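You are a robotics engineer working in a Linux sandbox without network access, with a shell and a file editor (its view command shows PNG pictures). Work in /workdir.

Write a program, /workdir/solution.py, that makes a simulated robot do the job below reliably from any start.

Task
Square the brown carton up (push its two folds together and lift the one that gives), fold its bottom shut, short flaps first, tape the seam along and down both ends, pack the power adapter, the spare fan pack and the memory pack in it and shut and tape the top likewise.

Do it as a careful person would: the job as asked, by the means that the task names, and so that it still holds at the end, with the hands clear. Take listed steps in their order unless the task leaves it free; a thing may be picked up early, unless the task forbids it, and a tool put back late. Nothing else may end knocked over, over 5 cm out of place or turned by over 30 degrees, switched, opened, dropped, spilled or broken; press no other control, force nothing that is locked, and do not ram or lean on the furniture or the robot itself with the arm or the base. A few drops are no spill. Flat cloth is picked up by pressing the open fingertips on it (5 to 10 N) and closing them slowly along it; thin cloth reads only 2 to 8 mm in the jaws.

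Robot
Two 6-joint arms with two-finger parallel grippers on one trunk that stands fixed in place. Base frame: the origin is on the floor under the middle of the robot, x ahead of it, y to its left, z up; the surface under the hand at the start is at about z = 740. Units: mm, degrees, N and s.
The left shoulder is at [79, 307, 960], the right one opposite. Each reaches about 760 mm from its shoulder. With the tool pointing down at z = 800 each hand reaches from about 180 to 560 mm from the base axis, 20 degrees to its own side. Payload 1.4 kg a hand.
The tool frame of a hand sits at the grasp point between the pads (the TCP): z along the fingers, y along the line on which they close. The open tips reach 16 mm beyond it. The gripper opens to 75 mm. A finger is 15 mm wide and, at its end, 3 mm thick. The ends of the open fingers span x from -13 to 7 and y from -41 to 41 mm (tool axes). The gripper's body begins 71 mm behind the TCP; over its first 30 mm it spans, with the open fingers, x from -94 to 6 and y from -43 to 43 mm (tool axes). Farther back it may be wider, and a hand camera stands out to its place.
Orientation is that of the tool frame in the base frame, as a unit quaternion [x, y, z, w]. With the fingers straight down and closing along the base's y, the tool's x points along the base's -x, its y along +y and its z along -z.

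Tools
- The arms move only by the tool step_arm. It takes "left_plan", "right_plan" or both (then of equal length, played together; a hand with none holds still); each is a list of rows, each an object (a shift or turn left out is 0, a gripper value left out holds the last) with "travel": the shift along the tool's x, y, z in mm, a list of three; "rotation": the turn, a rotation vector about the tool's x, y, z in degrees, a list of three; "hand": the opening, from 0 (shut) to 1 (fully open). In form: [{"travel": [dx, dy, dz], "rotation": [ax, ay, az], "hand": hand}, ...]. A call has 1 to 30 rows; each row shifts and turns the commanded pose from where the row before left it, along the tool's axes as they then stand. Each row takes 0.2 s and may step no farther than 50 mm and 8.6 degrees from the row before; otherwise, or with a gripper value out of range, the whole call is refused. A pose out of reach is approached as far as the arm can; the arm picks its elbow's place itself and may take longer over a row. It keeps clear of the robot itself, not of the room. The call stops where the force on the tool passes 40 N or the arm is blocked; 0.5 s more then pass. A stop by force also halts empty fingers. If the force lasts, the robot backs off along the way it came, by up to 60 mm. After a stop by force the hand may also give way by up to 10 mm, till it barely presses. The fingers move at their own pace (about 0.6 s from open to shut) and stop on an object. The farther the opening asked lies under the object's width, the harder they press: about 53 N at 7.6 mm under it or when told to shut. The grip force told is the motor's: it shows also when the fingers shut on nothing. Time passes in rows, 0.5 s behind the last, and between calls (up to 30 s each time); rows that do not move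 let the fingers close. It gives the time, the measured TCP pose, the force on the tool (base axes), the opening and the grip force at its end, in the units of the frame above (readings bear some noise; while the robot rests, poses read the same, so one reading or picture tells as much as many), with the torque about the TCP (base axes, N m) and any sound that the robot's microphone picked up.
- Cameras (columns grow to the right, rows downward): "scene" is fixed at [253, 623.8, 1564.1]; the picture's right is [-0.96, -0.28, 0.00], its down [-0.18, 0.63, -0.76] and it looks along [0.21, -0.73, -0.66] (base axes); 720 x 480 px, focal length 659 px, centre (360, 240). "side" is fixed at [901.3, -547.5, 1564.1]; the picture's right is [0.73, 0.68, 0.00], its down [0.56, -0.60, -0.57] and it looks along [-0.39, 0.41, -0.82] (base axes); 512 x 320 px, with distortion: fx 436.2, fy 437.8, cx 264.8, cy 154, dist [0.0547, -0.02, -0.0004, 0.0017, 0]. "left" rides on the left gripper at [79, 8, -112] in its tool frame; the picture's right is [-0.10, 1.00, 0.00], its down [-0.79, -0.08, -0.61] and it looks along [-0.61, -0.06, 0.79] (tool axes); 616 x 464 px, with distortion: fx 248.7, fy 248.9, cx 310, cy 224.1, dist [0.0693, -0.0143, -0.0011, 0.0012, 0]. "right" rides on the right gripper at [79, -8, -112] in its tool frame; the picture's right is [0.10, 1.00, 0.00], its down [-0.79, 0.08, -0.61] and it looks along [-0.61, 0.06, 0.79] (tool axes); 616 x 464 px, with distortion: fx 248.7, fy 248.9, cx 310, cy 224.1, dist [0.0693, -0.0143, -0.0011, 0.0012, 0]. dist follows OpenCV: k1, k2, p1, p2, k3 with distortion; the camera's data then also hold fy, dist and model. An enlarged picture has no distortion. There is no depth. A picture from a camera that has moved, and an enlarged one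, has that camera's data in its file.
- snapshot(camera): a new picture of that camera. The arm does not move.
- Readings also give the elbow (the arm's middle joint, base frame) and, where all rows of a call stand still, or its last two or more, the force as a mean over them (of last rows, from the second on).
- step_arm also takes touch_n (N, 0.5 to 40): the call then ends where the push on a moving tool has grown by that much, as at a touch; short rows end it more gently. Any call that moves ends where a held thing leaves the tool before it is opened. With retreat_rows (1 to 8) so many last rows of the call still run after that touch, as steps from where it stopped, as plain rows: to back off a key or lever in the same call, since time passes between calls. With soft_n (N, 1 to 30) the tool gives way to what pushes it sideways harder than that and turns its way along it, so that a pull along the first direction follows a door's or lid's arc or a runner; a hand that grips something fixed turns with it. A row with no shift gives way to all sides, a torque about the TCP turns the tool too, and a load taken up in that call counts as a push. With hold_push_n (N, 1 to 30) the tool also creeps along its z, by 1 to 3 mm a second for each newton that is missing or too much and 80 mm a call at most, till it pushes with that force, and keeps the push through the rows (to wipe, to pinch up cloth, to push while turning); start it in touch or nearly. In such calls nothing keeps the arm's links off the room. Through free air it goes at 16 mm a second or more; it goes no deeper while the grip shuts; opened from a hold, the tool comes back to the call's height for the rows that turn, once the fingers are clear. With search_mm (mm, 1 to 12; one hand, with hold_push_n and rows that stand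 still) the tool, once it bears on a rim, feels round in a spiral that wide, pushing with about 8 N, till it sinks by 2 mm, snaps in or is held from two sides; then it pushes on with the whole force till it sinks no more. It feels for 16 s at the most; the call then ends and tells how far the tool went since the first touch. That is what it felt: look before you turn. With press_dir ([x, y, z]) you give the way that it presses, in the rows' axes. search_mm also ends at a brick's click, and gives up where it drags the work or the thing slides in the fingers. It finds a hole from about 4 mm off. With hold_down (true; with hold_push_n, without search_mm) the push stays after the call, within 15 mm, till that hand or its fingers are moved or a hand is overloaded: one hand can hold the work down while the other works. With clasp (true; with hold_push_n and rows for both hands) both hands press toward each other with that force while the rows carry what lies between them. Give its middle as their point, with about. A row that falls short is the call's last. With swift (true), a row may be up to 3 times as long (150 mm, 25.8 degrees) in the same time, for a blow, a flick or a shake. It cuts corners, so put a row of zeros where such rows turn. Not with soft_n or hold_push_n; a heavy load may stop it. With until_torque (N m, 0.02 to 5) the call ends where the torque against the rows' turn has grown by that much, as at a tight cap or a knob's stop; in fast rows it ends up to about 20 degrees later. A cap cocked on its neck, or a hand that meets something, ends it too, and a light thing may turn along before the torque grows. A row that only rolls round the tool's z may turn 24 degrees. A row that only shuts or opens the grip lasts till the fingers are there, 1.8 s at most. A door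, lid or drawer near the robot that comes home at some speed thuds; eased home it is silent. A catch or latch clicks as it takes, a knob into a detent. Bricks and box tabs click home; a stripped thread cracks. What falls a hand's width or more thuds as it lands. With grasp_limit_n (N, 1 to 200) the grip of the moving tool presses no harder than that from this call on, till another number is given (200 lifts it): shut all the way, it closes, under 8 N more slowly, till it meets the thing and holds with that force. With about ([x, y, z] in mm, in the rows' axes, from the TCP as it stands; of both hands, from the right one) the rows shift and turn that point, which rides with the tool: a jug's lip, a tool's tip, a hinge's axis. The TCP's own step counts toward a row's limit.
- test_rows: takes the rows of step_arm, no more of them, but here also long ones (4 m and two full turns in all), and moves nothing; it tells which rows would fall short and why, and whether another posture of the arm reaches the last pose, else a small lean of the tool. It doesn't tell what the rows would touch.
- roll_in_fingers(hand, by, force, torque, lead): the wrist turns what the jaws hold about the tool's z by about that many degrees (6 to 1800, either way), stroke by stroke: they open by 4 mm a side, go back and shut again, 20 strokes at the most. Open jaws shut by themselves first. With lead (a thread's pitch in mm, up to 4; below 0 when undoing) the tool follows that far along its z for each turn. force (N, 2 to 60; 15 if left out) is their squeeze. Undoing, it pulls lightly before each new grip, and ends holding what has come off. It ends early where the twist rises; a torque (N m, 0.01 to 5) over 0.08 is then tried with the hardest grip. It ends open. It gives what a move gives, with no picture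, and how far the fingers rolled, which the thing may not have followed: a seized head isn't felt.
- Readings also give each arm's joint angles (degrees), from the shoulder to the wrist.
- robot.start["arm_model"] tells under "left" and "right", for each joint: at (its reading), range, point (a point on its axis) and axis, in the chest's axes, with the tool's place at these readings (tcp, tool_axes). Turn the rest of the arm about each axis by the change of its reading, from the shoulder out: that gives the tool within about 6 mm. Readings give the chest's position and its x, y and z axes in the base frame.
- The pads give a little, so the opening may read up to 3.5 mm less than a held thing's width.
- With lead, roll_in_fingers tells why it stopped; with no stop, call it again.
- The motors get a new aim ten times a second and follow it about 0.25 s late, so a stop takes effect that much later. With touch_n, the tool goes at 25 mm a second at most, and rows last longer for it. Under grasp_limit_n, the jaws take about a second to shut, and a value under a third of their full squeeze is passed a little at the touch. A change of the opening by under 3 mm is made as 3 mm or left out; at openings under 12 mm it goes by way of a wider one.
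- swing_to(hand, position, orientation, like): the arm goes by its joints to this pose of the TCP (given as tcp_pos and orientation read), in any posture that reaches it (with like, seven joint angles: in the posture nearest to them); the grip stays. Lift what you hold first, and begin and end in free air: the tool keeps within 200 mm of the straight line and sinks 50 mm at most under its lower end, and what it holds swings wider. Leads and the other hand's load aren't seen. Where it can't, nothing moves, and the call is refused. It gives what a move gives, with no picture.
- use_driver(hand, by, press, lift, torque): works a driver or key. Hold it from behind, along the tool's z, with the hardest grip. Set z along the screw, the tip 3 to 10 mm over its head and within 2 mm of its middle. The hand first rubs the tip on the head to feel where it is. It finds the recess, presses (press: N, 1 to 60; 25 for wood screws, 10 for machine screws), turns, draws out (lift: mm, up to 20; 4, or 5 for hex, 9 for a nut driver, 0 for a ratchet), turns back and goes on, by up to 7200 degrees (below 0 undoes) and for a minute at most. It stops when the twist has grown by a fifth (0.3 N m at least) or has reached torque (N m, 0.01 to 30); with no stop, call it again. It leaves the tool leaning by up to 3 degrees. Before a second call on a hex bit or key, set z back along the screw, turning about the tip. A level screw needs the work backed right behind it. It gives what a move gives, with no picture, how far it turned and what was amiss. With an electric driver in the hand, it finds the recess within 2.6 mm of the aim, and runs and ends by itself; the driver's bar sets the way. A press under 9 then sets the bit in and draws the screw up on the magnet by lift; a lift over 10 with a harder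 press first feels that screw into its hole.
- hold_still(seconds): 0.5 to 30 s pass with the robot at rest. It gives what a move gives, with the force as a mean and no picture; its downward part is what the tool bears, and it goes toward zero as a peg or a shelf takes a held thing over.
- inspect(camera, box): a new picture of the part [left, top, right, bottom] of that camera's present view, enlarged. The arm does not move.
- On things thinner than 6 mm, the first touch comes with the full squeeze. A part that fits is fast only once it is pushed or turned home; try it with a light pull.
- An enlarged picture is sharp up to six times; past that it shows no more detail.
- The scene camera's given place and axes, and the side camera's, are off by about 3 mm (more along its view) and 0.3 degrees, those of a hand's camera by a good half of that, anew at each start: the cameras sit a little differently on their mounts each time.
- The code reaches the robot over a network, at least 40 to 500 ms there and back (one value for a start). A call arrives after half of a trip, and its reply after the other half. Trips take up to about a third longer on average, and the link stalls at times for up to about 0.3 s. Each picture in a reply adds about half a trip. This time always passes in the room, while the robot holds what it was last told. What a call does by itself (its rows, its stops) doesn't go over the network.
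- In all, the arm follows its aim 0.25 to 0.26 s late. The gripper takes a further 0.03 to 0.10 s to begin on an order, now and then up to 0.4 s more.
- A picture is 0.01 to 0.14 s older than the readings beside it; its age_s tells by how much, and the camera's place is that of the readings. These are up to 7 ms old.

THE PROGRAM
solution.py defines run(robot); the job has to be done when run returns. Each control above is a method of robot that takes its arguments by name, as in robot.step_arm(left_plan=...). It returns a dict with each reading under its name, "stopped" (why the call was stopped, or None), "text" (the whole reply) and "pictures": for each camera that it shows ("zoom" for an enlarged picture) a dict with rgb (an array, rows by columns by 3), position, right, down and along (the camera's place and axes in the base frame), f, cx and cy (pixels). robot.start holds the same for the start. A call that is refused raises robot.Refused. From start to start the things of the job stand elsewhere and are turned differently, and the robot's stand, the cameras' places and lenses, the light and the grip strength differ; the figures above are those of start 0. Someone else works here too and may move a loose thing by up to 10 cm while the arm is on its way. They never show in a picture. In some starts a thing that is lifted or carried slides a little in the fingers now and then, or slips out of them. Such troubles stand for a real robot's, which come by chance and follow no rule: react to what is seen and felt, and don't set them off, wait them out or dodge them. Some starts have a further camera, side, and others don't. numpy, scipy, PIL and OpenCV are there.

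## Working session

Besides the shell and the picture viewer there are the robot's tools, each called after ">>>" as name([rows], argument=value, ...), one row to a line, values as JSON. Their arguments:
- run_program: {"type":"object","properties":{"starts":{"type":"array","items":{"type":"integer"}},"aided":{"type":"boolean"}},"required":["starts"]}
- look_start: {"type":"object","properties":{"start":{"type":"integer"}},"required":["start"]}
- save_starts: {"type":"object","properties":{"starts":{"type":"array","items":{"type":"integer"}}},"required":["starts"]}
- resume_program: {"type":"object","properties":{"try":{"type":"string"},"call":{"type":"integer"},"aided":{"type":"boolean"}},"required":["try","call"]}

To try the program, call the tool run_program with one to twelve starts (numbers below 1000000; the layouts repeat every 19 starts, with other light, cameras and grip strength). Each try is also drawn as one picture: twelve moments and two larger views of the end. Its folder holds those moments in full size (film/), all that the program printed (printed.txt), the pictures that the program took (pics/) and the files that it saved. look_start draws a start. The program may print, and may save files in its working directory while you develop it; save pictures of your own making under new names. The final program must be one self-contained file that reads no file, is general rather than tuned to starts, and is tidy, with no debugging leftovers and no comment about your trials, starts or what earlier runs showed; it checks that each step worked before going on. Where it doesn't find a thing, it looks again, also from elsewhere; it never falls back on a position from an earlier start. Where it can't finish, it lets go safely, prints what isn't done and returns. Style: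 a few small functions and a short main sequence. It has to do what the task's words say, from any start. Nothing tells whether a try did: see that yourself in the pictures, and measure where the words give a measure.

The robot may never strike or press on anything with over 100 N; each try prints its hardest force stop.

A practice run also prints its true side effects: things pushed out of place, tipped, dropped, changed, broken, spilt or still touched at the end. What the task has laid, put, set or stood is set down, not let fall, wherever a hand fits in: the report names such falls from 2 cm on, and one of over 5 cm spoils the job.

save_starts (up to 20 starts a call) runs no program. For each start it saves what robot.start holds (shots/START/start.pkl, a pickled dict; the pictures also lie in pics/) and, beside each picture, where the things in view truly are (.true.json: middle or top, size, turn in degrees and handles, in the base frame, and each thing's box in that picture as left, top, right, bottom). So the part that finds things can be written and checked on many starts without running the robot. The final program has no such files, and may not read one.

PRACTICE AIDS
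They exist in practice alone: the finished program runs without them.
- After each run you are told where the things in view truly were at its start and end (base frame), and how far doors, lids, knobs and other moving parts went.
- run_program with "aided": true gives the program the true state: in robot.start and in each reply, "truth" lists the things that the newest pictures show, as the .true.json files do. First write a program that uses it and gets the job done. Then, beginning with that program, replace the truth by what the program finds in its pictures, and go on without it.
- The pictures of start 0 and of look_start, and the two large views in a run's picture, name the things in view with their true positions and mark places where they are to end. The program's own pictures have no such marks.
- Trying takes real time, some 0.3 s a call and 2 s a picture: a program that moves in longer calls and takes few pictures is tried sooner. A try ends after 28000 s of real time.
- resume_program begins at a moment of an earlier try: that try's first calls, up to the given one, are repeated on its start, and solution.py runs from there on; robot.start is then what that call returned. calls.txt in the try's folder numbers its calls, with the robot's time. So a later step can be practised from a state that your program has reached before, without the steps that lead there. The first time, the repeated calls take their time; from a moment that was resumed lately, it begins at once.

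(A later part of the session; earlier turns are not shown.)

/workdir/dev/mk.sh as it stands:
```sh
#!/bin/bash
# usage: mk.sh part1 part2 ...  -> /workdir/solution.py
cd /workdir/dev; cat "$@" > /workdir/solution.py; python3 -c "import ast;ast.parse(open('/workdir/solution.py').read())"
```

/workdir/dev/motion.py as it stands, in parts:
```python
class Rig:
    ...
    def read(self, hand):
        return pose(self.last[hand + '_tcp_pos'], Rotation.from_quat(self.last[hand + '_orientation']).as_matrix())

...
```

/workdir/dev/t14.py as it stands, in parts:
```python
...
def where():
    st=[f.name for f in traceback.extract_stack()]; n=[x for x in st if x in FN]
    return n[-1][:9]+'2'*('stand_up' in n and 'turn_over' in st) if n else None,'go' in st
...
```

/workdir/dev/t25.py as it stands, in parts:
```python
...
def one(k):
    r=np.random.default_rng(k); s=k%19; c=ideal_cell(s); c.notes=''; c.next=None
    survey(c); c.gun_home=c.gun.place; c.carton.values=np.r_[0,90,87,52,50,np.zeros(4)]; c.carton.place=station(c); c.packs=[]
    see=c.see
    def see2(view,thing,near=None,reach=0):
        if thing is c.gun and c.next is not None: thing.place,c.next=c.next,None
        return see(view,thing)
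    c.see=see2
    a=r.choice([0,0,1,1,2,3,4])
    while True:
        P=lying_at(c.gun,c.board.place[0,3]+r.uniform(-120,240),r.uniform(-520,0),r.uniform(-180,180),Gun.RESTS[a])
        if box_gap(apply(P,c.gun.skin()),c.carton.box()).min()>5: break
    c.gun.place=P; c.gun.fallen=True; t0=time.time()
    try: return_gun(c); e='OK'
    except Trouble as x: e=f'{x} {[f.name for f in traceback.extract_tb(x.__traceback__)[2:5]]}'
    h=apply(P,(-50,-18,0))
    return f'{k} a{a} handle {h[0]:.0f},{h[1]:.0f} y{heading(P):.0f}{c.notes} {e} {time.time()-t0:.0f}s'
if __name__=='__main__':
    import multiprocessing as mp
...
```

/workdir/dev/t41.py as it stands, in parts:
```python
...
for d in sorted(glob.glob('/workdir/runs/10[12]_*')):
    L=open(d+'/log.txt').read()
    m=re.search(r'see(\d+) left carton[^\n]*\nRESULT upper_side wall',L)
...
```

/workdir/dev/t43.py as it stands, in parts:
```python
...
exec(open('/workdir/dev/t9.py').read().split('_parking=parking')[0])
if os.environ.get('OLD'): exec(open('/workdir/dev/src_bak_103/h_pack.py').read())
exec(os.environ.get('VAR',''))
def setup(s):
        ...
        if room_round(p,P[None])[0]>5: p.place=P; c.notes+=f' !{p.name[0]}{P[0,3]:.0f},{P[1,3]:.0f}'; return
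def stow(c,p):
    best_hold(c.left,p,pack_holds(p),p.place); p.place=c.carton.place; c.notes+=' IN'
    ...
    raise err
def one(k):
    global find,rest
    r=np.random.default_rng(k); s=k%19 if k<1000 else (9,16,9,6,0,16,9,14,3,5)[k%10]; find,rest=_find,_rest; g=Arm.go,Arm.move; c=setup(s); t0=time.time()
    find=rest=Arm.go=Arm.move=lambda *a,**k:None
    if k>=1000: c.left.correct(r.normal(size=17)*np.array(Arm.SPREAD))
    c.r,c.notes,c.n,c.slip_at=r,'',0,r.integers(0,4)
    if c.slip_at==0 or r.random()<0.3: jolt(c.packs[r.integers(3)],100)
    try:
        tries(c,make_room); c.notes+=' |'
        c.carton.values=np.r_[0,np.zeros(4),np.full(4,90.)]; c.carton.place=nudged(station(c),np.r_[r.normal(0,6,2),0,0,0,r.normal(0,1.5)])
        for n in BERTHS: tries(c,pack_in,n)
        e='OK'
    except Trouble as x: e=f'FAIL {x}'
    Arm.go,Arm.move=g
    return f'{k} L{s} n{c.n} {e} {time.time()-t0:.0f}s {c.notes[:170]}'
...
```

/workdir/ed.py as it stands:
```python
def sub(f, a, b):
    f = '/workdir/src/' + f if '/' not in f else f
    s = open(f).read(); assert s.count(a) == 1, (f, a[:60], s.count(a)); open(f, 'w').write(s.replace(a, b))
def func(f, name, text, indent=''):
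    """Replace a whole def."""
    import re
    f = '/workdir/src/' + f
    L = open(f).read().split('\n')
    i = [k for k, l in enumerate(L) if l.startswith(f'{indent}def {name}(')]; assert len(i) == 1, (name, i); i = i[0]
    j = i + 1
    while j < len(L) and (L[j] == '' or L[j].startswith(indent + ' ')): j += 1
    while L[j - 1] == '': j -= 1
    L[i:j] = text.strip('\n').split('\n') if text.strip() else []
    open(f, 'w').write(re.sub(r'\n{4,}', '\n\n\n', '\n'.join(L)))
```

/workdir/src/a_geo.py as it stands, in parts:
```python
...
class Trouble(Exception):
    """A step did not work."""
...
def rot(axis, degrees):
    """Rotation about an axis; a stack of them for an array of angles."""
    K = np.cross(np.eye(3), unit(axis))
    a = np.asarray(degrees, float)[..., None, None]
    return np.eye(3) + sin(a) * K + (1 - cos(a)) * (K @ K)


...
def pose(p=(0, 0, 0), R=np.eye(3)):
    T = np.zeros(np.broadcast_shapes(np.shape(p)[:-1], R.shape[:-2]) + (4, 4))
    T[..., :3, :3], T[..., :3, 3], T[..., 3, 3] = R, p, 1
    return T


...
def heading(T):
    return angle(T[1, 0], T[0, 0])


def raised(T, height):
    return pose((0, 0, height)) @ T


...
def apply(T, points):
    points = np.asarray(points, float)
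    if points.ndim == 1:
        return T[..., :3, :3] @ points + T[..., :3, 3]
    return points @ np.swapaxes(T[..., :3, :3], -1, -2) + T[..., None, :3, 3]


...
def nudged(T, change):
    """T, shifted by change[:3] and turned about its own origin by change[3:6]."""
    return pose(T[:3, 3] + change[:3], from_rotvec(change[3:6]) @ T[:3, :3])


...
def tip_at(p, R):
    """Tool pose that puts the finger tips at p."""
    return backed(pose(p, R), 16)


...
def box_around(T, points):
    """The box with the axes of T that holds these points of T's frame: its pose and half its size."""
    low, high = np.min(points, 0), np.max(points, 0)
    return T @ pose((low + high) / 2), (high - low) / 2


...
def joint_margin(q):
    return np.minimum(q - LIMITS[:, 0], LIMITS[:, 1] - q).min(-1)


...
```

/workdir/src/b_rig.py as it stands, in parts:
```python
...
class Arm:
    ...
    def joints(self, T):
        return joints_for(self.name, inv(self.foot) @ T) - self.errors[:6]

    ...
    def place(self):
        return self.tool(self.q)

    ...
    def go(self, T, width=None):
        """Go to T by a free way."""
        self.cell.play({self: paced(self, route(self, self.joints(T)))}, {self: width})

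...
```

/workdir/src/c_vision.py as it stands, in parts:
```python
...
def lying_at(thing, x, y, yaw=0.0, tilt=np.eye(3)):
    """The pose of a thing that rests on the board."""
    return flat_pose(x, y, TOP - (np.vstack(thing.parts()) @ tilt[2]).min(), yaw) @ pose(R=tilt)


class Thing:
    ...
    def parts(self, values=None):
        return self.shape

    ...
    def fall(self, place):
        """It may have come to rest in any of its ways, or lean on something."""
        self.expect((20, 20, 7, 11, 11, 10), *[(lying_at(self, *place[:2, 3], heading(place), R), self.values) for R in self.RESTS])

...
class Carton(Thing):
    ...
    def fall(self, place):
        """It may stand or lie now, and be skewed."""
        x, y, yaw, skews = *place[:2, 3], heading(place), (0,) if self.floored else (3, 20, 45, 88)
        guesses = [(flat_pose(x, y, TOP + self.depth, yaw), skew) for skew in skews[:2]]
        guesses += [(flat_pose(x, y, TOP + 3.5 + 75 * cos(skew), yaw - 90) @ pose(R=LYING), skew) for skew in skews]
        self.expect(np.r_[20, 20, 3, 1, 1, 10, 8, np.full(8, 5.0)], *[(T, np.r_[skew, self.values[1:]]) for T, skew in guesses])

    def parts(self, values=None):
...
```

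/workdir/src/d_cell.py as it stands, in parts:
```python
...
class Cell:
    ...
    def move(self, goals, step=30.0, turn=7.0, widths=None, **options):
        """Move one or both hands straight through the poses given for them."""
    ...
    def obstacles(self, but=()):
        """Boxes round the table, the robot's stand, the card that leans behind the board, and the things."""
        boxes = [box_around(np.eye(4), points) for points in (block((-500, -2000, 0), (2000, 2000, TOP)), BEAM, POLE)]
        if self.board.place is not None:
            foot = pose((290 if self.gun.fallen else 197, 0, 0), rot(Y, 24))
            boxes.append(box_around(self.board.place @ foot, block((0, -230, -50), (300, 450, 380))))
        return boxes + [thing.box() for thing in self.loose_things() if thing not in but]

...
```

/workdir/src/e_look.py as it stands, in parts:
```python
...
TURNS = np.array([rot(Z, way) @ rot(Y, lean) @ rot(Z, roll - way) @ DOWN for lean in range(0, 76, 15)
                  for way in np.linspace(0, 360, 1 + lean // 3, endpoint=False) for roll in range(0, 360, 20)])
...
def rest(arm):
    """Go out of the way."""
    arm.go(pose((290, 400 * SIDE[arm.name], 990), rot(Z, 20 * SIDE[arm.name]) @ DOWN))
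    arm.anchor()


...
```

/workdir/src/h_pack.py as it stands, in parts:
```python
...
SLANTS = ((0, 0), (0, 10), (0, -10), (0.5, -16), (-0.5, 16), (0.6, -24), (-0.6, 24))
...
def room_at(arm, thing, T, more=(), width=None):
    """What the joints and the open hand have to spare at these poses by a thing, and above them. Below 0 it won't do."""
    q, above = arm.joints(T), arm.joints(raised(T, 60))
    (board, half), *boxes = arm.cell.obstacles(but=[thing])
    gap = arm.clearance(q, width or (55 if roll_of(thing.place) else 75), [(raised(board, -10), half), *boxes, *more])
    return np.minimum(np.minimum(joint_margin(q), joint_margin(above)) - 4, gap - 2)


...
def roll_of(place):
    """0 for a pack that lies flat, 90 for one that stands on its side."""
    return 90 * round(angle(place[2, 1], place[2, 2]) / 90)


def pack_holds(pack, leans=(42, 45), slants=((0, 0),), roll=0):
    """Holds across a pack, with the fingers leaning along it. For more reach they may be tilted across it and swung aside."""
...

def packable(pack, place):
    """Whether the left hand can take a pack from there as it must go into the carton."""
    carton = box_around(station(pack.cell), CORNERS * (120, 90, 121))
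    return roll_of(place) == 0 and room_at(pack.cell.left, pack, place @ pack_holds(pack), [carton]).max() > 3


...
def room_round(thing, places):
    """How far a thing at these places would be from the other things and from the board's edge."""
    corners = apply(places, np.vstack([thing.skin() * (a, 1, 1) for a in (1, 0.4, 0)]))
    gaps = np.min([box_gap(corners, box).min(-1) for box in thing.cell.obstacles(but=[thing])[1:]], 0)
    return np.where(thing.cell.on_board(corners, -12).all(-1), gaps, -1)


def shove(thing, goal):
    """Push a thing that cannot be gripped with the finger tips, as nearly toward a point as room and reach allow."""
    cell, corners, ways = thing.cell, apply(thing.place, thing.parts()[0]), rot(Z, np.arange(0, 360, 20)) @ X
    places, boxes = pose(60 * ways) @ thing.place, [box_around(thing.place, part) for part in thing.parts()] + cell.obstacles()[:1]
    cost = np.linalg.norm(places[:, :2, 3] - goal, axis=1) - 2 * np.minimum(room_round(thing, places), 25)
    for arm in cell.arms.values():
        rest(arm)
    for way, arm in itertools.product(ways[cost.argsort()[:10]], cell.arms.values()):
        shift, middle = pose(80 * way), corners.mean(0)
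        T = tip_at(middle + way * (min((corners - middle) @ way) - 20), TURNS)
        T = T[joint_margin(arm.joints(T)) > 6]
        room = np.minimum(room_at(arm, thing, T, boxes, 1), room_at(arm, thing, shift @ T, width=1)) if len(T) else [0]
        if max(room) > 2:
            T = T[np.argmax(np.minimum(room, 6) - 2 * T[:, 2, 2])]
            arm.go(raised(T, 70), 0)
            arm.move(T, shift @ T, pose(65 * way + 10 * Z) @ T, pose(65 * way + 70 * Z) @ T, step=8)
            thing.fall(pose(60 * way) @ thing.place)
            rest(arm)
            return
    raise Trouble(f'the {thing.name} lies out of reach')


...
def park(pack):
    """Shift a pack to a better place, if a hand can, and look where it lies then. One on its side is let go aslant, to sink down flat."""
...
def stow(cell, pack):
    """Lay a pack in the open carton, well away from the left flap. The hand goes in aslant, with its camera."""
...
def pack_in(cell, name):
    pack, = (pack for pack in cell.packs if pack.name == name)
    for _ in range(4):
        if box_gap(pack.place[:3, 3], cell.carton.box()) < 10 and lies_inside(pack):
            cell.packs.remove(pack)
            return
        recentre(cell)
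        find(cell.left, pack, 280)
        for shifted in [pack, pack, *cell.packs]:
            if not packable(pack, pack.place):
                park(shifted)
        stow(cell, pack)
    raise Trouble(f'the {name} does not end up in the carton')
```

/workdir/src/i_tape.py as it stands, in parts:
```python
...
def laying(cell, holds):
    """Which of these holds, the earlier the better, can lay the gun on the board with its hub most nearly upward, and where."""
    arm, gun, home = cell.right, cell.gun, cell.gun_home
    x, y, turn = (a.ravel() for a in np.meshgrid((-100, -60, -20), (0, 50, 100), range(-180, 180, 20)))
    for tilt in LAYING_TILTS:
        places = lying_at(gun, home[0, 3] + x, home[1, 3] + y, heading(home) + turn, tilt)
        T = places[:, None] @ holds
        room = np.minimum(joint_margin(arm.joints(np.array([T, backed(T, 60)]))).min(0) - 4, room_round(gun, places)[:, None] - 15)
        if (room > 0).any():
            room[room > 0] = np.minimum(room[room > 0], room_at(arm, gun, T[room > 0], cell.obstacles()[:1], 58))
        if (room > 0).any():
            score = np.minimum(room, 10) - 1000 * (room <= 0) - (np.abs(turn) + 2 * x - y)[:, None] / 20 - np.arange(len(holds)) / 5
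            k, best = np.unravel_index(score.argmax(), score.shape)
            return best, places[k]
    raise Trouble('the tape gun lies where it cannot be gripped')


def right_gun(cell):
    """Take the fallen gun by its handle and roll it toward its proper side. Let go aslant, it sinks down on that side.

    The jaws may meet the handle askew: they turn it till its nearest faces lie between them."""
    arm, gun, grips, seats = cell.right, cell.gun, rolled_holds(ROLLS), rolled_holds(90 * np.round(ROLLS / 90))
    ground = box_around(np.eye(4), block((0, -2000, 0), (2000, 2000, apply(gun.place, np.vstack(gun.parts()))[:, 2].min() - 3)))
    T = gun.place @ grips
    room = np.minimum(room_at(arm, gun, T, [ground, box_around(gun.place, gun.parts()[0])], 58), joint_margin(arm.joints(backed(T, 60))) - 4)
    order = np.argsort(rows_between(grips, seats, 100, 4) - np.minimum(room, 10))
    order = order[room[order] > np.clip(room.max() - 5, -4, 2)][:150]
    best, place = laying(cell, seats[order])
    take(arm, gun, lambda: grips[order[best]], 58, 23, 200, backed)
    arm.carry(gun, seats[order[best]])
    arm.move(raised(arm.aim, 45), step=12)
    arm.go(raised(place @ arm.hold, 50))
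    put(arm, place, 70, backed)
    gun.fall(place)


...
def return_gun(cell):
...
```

```bash
cd /workdir && python3 - <<'EOF'
exec(open('/workdir/ed.py').read())
sub('h_pack.py','def packable(pack, place):','def packable(pack, place, spare=3):')
sub('h_pack.py','[carton]).max() > 3','[carton]).max() > spare')
sub('h_pack.py','''                park(shifted)
        stow(cell, pack)
''','''                park(shifted)
        if packable(pack, pack.place, -3):
            stow(cell, pack)
        else:
            shove(pack, apply(cell.board.place, (-60, 380, 0)))
''')
sub('h_pack.py','np.linalg.norm(places[:, :2, 3] - goal, axis=1)','np.linalg.norm(places[:, :3, 3] - goal, axis=1)')
sub('i_tape.py','''            return best, places[k]
    raise Trouble('the tape gun lies where it cannot be gripped')
''','''            return best, places[k]
    return None, None
''')
sub('i_tape.py','''    best, place = laying(cell, seats[order])
''','''    best, place = laying(cell, seats[order])
    if place is None:
        shove(gun, cell.gun_home[:3, 3] - 120 * X)
        return
''')
s=open('/workdir/dev/t43.py').read()
s=s.replace("if os.environ.get('OLD'): exec(open('/workdir/dev/src_bak_103/h_pack.py').read())\n","")
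s=s.replace("def stow(c,p):","_shove=shove\ndef shove(p,goal):\n    P=p.place; _shove(p,goal); r=p.cell.r; p.place=lying_at(p,*(0.3*P[:2,3]+0.7*p.place[:2,3]),heading(P)+r.normal(0,15)); p.cell.notes+=f' S{p.place[0,3]:.0f},{p.place[1,3]:.0f}'\ndef stow(c,p):")
open('/workdir/dev/t43.py','w').write(s)
s=open('/workdir/dev/t25.py').read()
s=s.replace("def one(k):","_shove=shove\ndef shove(p,goal):\n    P=p.place; _shove(p,goal); c=p.cell; d=0.65*(p.place[:2,3]-P[:2,3]); c.next=nudged(P,np.r_[d,0,0,0,c.dice.normal(0,10)]); c.notes+=f' S{d[0]:.0f},{d[1]:.0f}'\ndef one(k):")
open('/workdir/dev/t25.py','w').write(s)
EOF
export OMP_NUM_THREADS=1; python3 dev/t43.py = 180 1021 1081 1096 | cut -c1-220; time python3 dev/t25.py 1 9 19 28 32 36 38 47 52 62 70 73 74 82 89 96 100 109 116 | cut -c1-220
```

```text
180 L9 n23 FAIL the power adapter lies out of reach 56s  !p719,44 lf506,127 lm656,152 lm631,152 | lf531,102 lm631,152 S712,3 lf531,102 lm656,152 S705,-39 lf531,102 lm656,152 S684,-75 lf531,102 lm656,152 T lf531,102 lm656
1021 L16 n6 OK 12s  !p605,36 lf654,130 !f680,107 lp404,130 lm579,180 | IN lm579,180 S640,93 lm554,180 S601,78 lf579,80 IN IN
1081 L16 n17 FAIL the power adapter lies out of reach 44s  !p692,38 lf654,155 | lf654,155 lm504,155 S671,1 lf654,155 lm504,155 T lf654,155 lm504,155 T lf654,155 lm504,155 T lf654,155 lm504,155 T lf654,155 lm504,155 T lf6
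1096 L9 n15 FAIL the power adapter lies out of reach 38s  !p709,-106 lf431,127 | lf406,127 lm656,127 T lf406,127 lm656,152 T lf406,127 lm656,152 T lf406,127 lm656,152 T lf406,127 lm656,152 T lf406,127 lm656,152 T lf406,1
1 a1 handle 724,-478 y162 S-30,-25 S-30,-25 S-30,-25 S-30,-25 S-30,-25 [roll 99 y146 h180] [roll 0 y-94 h0] the tape gun is not back in its place [] 6s
9 a1 handle 712,-94 y130 S-20,-34 S7,-38 [roll 26 y-114 h90] [shift 0 y6 h0] OK 3s
19 a2 handle 767,-358 y-158 S-20,-34 [roll 99 y-74 h180] [roll 26 y-74 h90] [shift 0 y6 h0] OK 3s
28 a2 handle 807,-111 y-168 the tape gun lies out of reach ['right_gun', 'shove', 'shove'] 1s
32 a4 handle 677,-14 y168 S-20,-34 S-20,-34 S-20,-34 the tape gun lies out of reach ['right_gun', 'shove', 'shove'] 4s
36 a1 handle 483,-248 y13 the tape gun lies out of reach ['right_gun', 'shove', 'shove'] 2s
38 a0 handle 761,-533 y121 S7,-38 S-30,-25 S-30,-25 S-7,-38 S-7,38 S-7,-38 S-7,38 the tape gun is not back in its place [] 6s
47 a0 handle 736,-233 y-143 S7,-38 S7,-38 [roll 0 y66 h0] [shift 0 y6 h0] OK 3s
52 a4 handle 540,5 y-37 S7,-38 S-7,-38 S7,-38 S20,-34 S37,13 the tape gun lies out of reach ['right_gun', 'shove', 'shove'] 5s
62 a1 handle 654,-61 y-76 the tape gun lies out of reach ['right_gun', 'shove', 'shove'] 1s
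70 a2 handle 689,-364 y167 S-37,-13 S-30,-25 S-37,-13 [roll 99 y-154 h180] [roll 26 y-114 h90] [shift 0 y6 h0] OK 5s
73 a3 handle 591,-385 y175 S-7,-38 S-7,-38 S7,-38 S-7,-38 S-39,0 [roll 25 y86 h-90] [shift 0 y30 h0] the tape gun is not back in its place [] 5s
74 a0 handle 586,-62 y100 S-7,-38 S-7,-38 S7,-38 [roll 0 y66 h0] [shift 0 y6 h0] OK 4s
82 a3 handle 645,-413 y173 S-30,-25 S-30,-25 S-30,-25 [roll 25 y86 h-90] [shift 0 y30 h0] [shift 0 y6 h0] OK 4s
89 a4 handle 592,-100 y100 S30,-25 [roll 0 y66 h0] [shift 0 y6 h0] OK 2s
96 a3 handle 691,0 y-96 S-7,-38 S-20,-34 S7,-38 S-30,25 S7,-38 S-39,0 S-39,0 the tape gun is not back in its place [] 6s
100 a3 handle 640,-357 y-165 S-37,-13 [roll 25 y126 h-90] [shift 0 y42 h0] [shift 0 y6 h0] OK 3s
109 a1 handle 684,-78 y-61 the tape gun lies out of reach ['right_gun', 'shove', 'shove'] 1s
116 a0 handle 609,-20 y162 S-20,-34 S-20,-34 the tape gun lies out of reach ['right_gun', 'shove', 'shove'] 4s
real	0m51.188s
user	1m34.041s
sys	0m0.699s
```

```bash
cd /workdir && echo "logs with MOVED support: $(grep -l 'CHECKPOINT end' runs/{08[6-9],09,10}*/log.txt | wc -l)"; grep -H MOVED runs/{08,09,10}*/log.txt | grep -v "runs/10[45]" | sed 's/runs\///; s/\/log.txt//' | cut -c1-120 | tail -50
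```

```text
logs with MOVED support: 50
090_start74:MOVED memory pack 450,-81,791 -> 461,-58,791 in move call 1565 1566
090_start74:MOVED power adapter 381,-30,770 -> 401,-179,770 in move call 1604 1609
090_start74:MOVED spare fan pack 467,-28,768 -> 484,-157,768 in move call 1604 1609
090_start74:MOVED memory pack 450,-29,791 -> 468,-162,791 in move call 1604 1609
090_start74:MOVED power adapter 402,-170,770 -> 393,-147,770 in move call 1764 1765
090_start74:MOVED spare fan pack 485,-156,768 -> 475,-130,768 in move call 1764 1765
090_start74:MOVED memory pack 467,-156,791 -> 458,-131,791 in move call 1764 1765
090_start74:MOVED power adapter 393,-147,770 -> 417,-183,770 in move call 1790 1794
090_start74:MOVED spare fan pack 475,-130,768 -> 492,-146,768 in move call 1790 1794
090_start74:MOVED memory pack 458,-131,791 -> 476,-151,791 in move call 1790 1794
090_start74:MOVED spare fan pack 490,-149,768 -> 481,-130,768 in move call 1852 1853
090_start74:MOVED power adapter 399,-147,770 -> 419,-183,770 in move call 1872 1876
090_start74:MOVED memory pack 464,-131,791 -> 478,-150,791 in move call 1872 1876
090_start74:MOVED power adapter 422,-192,770 -> 398,-165,770 in move call 1932 1933
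090_start74:MOVED spare fan pack 504,-172,768 -> 482,-154,768 in move call 1932 1933
090_start74:MOVED memory pack 486,-173,791 -> 465,-153,791 in move call 1932 1933
090_start74:MOVED power adapter 393,-144,770 -> 384,-112,770 in move call 1992 1993
090_start74:MOVED spare fan pack 475,-129,768 -> 467,-96,768 in move call 1992 1993
090_start74:MOVED memory pack 457,-129,791 -> 449,-97,791 in move call 1992 1993
090_start74:MOVED power adapter 384,-112,770 -> 394,-59,770 in move call 1993 1994
090_start74:MOVED spare fan pack 467,-96,768 -> 477,-73,768 in move call 1993 1994
090_start74:MOVED memory pack 449,-97,791 -> 460,-67,791 in move call 1993 1994
090_start74:MOVED power adapter 394,-58,770 -> 402,-32,770 in move call 2010 2011
090_start74:MOVED spare fan pack 476,-73,768 -> 483,-53,768 in move call 2010 2011
090_start74:MOVED memory pack 460,-67,791 -> 467,-46,791 in move call 2010 2011
090_start74:MOVED power adapter 402,-32,770 -> 388,33,773 in move call 2012 2013
090_start74:MOVED spare fan pack 483,-52,768 -> 468,7,781 in move call 2012 2013
090_start74:MOVED memory pack 467,-45,791 -> 450,16,802 in move call 2012 2013
091_start47:MOVED power adapter 609,50,763 -> 635,-10,763 in go call 328 330
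091_start47:MOVED power adapter 635,-10,763 -> 652,-41,763 in go call 330 333
095_start102:MOVED power adapter 425,-176,770 -> 438,-192,770 in move call 365 366
095_start102:MOVED spare fan pack 487,-131,768 -> 501,-146,768 in move call 365 366
095_start102:MOVED memory pack 478,-137,791 -> 492,-153,791 in move call 365 366
095_start102:MOVED power adapter 438,-192,770 -> 453,-209,770 in move call 386 387
095_start102:MOVED spare fan pack 501,-146,768 -> 516,-164,768 in move call 386 387
095_start102:MOVED memory pack 492,-153,791 -> 507,-170,791 in move call 386 387
095_start102:MOVED power adapter 453,-209,770 -> 429,-185,770 in move call 406 410
095_start102:MOVED spare fan pack 516,-164,768 -> 491,-139,768 in move call 406 410
095_start102:MOVED memory pack 507,-170,791 -> 482,-145,791 in move call 406 410
101_start115:MOVED power adapter 530,89,763 -> 512,6,763 in go call 281 284
101_start118:MOVED spare fan pack 401,140,761 -> 375,124,761 in go call 33 35
101_start118:MOVED spare fan pack 375,124,761 -> 328,95,761 in go call 35 38
101_start123:MOVED power adapter 619,44,763 -> 561,14,763 in go call 72 74
102_start122:MOVED memory pack 350,10,758 -> 330,27,758 in go call 64 65
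102_start122:MOVED power adapter 270,-8,774 -> 267,-36,763 in go call 78 80
102_start125:MOVED memory pack 534,178,758 -> 476,169,758 in go call 330 332
102_start127:MOVED memory pack 461,189,758 -> 492,186,758 in go call 51 53
102_start127:MOVED memory pack 492,186,758 -> 533,183,758 in go call 53 56
102_start128:MOVED power adapter 576,55,763 -> 521,80,763 in go call 310 312
102_start130:MOVED power adapter 643,33,763 -> 610,74,763 in go call 51 53
```

```bash
cd /workdir && python3 - <<'EOF'
exec(open('/workdir/ed.py').read())
func('h_pack.py','shove','''
def pushes_at(thing):
    """Pushes from all sides, at the middle or near an end: where each begins, its way, and about where it leaves the thing."""
    corners = apply(thing.place, thing.parts()[0])
    middle = corners.mean(0)
    for R, share in itertools.product(rot(Z, np.arange(0, 360, 20)), (0, 0.6, -0.6)):
        ahead, across, _ = ((corners - middle) @ R).T
        aside = share * across.max()
        yield middle + R @ (ahead.min() - 20, aside, 0), R[:, 0], nudged(thing.place, np.r_[(55 - abs(aside)) * R[:, 0], 0, 0, -aside])


def shove(thing, holds, takers):
    """Push a thing that cannot be gripped with the finger tips, so that one of these arms may come to reach one of the holds."""
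    cell, pushes = thing.cell, list(pushes_at(thing))
    places, boxes = np.array([place for *_, place in pushes]), [box_around(thing.place, part) for part in thing.parts()] + cell.obstacles()[:1]
    T = places[:, None] @ holds
    spare = np.max([np.where(T[..., 2, 2] < -0.3, joint_margin(arm.joints(T)), -np.inf).max(1) for arm in takers], 0)
    worth = np.minimum(spare, 25) + np.minimum(room_round(thing, places), 40) / 2
    for arm in cell.arms.values():
        rest(arm)
    for k, arm in itertools.product(np.argsort(-worth)[:27], cell.arms.values()):
        start, way, place = pushes[k]
        T = tip_at(start, TURNS)
        T = T[joint_margin(arm.joints(np.array([T, pose(80 * way) @ T]))).min(0) > 6]
        room = np.minimum(room_at(arm, thing, T, boxes, 1), room_at(arm, thing, pose(80 * way) @ T, width=1)) if len(T) else [0]
        if max(room) > 2:
            T = T[np.argmax(np.minimum(room, 6) - 2 * T[:, 2, 2])]
            arm.go(raised(T, 70), 0)
            arm.move(*[pose(along * way + up * Z) @ T for along, up in ((0, 0), (80, 0), (65, 10), (65, 70))], step=8)
            thing.fall(place)
            rest(arm)
            return
    raise Trouble(f'the {thing.name} lies out of reach')
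''')
sub('h_pack.py','shove(pack, apply(cell.board.place, (-60, 380, 0)))','shove(pack, pack_holds(pack, (8, 24, 40), SLANTS, roll_of(pack.place)), cell.arms.values())')
sub('i_tape.py','shove(gun, cell.gun_home[:3, 3] - 120 * X)','shove(gun, grips, [arm])')
s=open('/workdir/dev/t43.py').read()
s=s.replace("def shove(p,goal):\n    P=p.place; _shove(p,goal); r=p.cell.r; p.place=lying_at(p,*(0.3*P[:2,3]+0.7*p.place[:2,3]),heading(P)+r.normal(0,15)); p.cell.notes+=f' S{p.place[0,3]:.0f},{p.place[1,3]:.0f}'",
"def shove(p,*a):\n    P=p.place; _shove(p,*a); r=p.cell.r; p.place=lying_at(p,*(0.2*P[:2,3]+0.8*p.place[:2,3]),heading(p.place)+r.normal(0,12)); p.cell.notes+=f' S{p.place[0,3]:.0f},{p.place[1,3]:.0f},{heading(p.place)-heading(P):.0f}'")
open('/workdir/dev/t43.py','w').write(s)
s=open('/workdir/dev/t25.py').read()
s=s.replace("def shove(p,goal):\n    P=p.place; _shove(p,goal);","def shove(p,*a):\n    P=p.place; _shove(p,*a);").replace("c.dice.normal(0,10)]","c.dice.normal(0,10)+0.3*((heading(p.place)-heading(P)+180)%360-180)]")
s=s.replace("    try: return_gun(c); e='OK'\n","    try:\n        try: return_gun(c)\n        except Trouble: c.notes+=' T'; return_gun(c)\n        e='OK'\n")
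open('/workdir/dev/t25.py','w').write(s)
EOF
export OMP_NUM_THREADS=1; python3 dev/t43.py = 180 1021 1081 1096 | cut -c1-220; time python3 dev/t25.py 1 9 19 28 32 36 38 47 52 62 70 73 74 82 89 96 100 109 116 | cut -c1-220
```

```text
180 L9 n6 OK 13s  !p719,44 lf506,127 lm656,152 lm631,152 | lf531,102 lm631,152 S724,70,8 lp406,127 IN IN IN
1021 L16 n5 OK 11s  !p605,36 lf654,130 !f680,107 lp404,130 lm579,180 | IN lm579,180 S659,115,-26 lf629,80 IN IN
1081 L16 n21 FAIL the power adapter lies out of reach 62s  !p692,38 lf654,155 | lf654,155 lm504,155 S670,-0,-10 lf654,155 lm504,155 S673,-16,35 lf654,155 lm504,155 S667,-48,21 lf654,155 lm504,155 S675,-91,-4 T lf654,155 
1096 L9 n15 FAIL the power adapter lies out of reach 44s  !p709,-106 lf431,127 | lf406,127 lm656,127 T lf406,127 lm656,152 T lf406,127 lm656,152 T lf406,127 lm656,152 T lf406,127 lm656,152 T lf406,127 lm656,152 T lf406,1
1 a1 handle 724,-478 y162 S15,0 S15,0 S15,0 S15,0 S15,0 [roll 26 y-54 h90] [shift 0 y6 h0] T OK 4s
9 a1 handle 712,-94 y130 S-3,-15 T the tape gun lies out of reach ['right_gun', 'shove', 'shove'] 5s
19 a2 handle 767,-358 y-158 S19,0 S17,0 [roll 99 y-74 h180] [roll 26 y-74 h90] [shift 0 y6 h0] OK 3s
28 a2 handle 807,-111 y-168 S-15,6 T the tape gun lies out of reach ['right_gun', 'shove', 'shove'] 3s
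32 a4 handle 677,-14 y168 S13,5 S15,0 S36,0 S13,0 S13,0 S13,0 S13,0 T S13,0 S13,0 S10,8 S-3,15 S-3,15 S-18,-31 S13,0 the tape gun is not back in its place [] 10s
36 a1 handle 483,-248 y13 S15,0 [roll 180 y-54 h180] [roll 99 y-54 h180] [roll 26 y-34 h90] [shift 0 y6 h0] OK 3s
38 a0 handle 761,-533 y121 S11,10 S3,14 S3,14 S11,10 S3,15 [roll 25 y66 h-90] [shift 0 y6 h0] T OK 4s
47 a0 handle 736,-233 y-143 S14,5 S15,0 [roll 0 y66 h0] [shift 0 y6 h0] OK 2s
52 a4 handle 540,5 y-37 S14,-5 [roll 90 y-74 h90] [roll 26 y-74 h90] [shift 0 y6 h0] OK 5s
62 a1 handle 654,-61 y-76 S14,5 S14,5 S14,5 S14,5 S14,5 T the tape gun lies out of reach ['right_gun', 'shove', 'shove'] 7s
70 a2 handle 689,-364 y167 S22,0 S20,0 S21,0 S21,0 S16,6 S2,13 S2,13 T S2,14 S17,0 S2,12 S10,9 S13,0 S13,0 S10,8 the tape gun is not back in its place [] 8s
73 a3 handle 591,-385 y175 S24,0 S23,0 S2,13 S-6,35 S2,14 S3,15 S2,14 T S6,11 S17,0 S17,0 S16,0 S2,14 S6,35 S13,0 the tape gun is not back in its place [] 9s
74 a0 handle 586,-62 y100 S-36,0 S36,0 S36,0 S36,0 S36,0 S36,0 S15,0 T S11,9 S3,14 the tape gun lies out of reach ['right_gun', 'shove', 'shove'] 9s
82 a3 handle 645,-413 y173 S36,0 S19,0 S17,0 S17,0 S17,0 S17,0 S12,4 T S12,4 S6,11 the tape gun lies out of reach ['right_gun', 'shove', 'shove'] 7s
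89 a4 handle 592,-100 y100 S36,0 [roll 0 y66 h0] [shift 0 y6 h0] OK 2s
96 a3 handle 691,0 y-96 S9,16 S13,0 S-12,-4 S27,-23 S18,-31 T the tape gun lies out of reach ['right_gun', 'shove', 'shove'] 7s
100 a3 handle 640,-357 y-165 S-15,5 [roll 25 y126 h-90] [shift 0 y42 h0] [shift 0 y6 h0] OK 2s
109 a1 handle 684,-78 y-61 S15,0 S15,0 S14,5 S3,14 T the tape gun lies out of reach ['right_gun', 'shove', 'shove'] 5s
116 a0 handle 609,-20 y162 S36,0 S36,0 S15,0 S15,0 S15,0 S15,0 S11,9 T S7,13 the tape gun lies out of reach ['right_gun', 'shove', 'shove'] 9s
real	1m10.048s
user	2m9.653s
sys	0m0.994s
```

```bash
cd /workdir && cat mk.sh && ls dev | head -150 && diff -r dev/src_bak_103 src
```

```text
#!/bin/bash
# mk.sh [extra.py]: final program, or with the debug part and an extra file
cd /workdir/src; cat [a-x]_*.py > /workdir/solution.py
if [ -n "$1" ]; then cat z_dbg.py /workdir/dev/$1 >> /workdir/solution.py; fi
python3 -c "import ast;ast.parse(open('/workdir/solution.py').read())"
an.py
body.py
cam.py
cart.py
core.py
crop.py
dbg.py
dry.py
e1.py
e10.py
e11.py
e12.py
e13.py
e14.py
e15.py
e16.py
e17.py
e18.py
e19.py
e2.py
e20.py
e21.py
e22.py
e23.py
e24.py
e25.py
e26.py
e27.py
e28.py
e29.py
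e3.py
e30.py
e31.py
e32.py
e33.py
e34.py
e35.py
e4.py
e5.py
e6.py
e7.py
e8.py
e9.py
ends.py
fake.py
fitgun.py
geom.py
gunx.py
layouts.py
lib.py
mk.sh
motion.py
plan.py
replay.py
solution_103.py
src_bak_072
src_bak_094
src_bak_101
src_bak_103
t.py
t10.py
t11.py
t12.py
t13.py
t14.py
t15.py
t16.py
t17.py
t18.py
t19.py
t2.py
t20.py
t21.py
t22.py
t23.py
t24.py
t25.py
t26.py
t27.py
t28.py
t29.py
t3.py
t30.py
t31.py
t32.py
t33.py
t34.py
t35.py
t36.py
t37.py
t38.py
t39.py
t4.py
t40.py
t41.py
t42.py
t43.py
t44.py
t5.py
t6.py
t7.py
t8.py
t9.py
t_ik.py
vis.py
x1.py
x2.py
x3.py
x3a.py
x4.py
x5.py
x6.py
x7.py
x8.py
diff -r dev/src_bak_103/h_pack.py src/h_pack.py
94c94
< def packable(pack, place):
---
> def packable(pack, place, spare=3):
97c97,105
<     return roll_of(place) == 0 and room_at(pack.cell.left, pack, place @ pack_holds(pack), [carton]).max() > 3
---
>     return roll_of(place) == 0 and room_at(pack.cell.left, pack, place @ pack_holds(pack), [carton]).max() > spare
> 
> 
> def hemmed_in(pack, place):
>     """How many of the packs could not be packed if this one lay there."""
>     here, pack.place = pack.place, place
>     count = sum(not packable(other, other.place) for other in pack.cell.packs)
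>     pack.place = here
>     return count
116a125,158
> def pushes_at(thing):
>     """Pushes from all sides, at the middle or near an end: where each begins, its way, and about where it leaves the thing."""
>     corners = apply(thing.place, thing.parts()[0])
>     middle = corners.mean(0)
>     for R, share in itertools.product(rot(Z, np.arange(0, 360, 20)), (0, 0.6, -0.6)):
>         ahead, across, _ = ((corners - middle) @ R).T
>         aside = share * across.max()
>         yield middle + R @ (ahead.min() - 20, aside, 0), R[:, 0], nudged(thing.place, np.r_[(55 - abs(aside)) * R[:, 0], 0, 0, -aside])
> 
> 
> def shove(thing, holds, takers):
>     """Push a thing that cannot be gripped with the finger tips, so that one of these arms may come to reach one of the holds."""
>     cell, pushes = thing.cell, list(pushes_at(thing))
>     places, boxes = np.array([place for *_, place in pushes]), [box_around(thing.place, part) for part in thing.parts()] + cell.obstacles()[:1]
>     T = places[:, None] @ holds
>     spare = np.max([np.where(T[..., 2, 2] < -0.3, joint_margin(arm.joints(T)), -np.inf).max(1) for arm in takers], 0)
>     worth = np.minimum(spare, 25) + np.minimum(room_round(thing, places), 40) / 2
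>     for arm in cell.arms.values():
>         rest(arm)
>     for k, arm in itertools.product(np.argsort(-worth)[:27], cell.arms.values()):
>         start, way, place = pushes[k]
>         T = tip_at(start, TURNS)
>         T = T[joint_margin(arm.joints(np.array([T, pose(80 * way) @ T]))).min(0) > 6]
>         room = np.minimum(room_at(arm, thing, T, boxes, 1), room_at(arm, thing, pose(80 * way) @ T, width=1)) if len(T) else [0]
>         if max(room) > 2:
>             T = T[np.argmax(np.minimum(room, 6) - 2 * T[:, 2, 2])]
>             arm.go(raised(T, 70), 0)
>             arm.move(*[pose(along * way + up * Z) @ T for along, up in ((0, 0), (80, 0), (65, 10), (65, 70))], step=8)
>             thing.fall(place)
>             rest(arm)
>             return
>     raise Trouble(f'the {thing.name} lies out of reach')
> 
> 
118c160
<     """The best free place to which a hand can shift a pack by one of these holds, to be packed from there; or None."""
---
>     """The best free place to which a hand can shift a pack by one of these holds, so that all can be packed; or None."""
127c169
<     return places[min(best, key=lambda k: cost[k] + 250 * (not packable(pack, places[k])))] if best else None
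---
>     return places[min(best, key=lambda k: cost[k] + 250 * hemmed_in(pack, places[k]))] if best else None
199c241
<         for _ in range(3):
---
>         for shifted in [pack, pack, *cell.packs]:
201,202c243,247
<                 park(pack)
<         stow(cell, pack)
---
>                 park(shifted)
>         if packable(pack, pack.place, -3):
>             stow(cell, pack)
>         else:
>             shove(pack, pack_holds(pack, (8, 24, 40), SLANTS, roll_of(pack.place)), cell.arms.values())
diff -r dev/src_bak_103/i_tape.py src/i_tape.py
35c35
<     raise Trouble('the tape gun lies where it cannot be gripped')
---
>     return None, None
48a49,51
>     if place is None:
>         shove(gun, grips, [arm])
>         return
```

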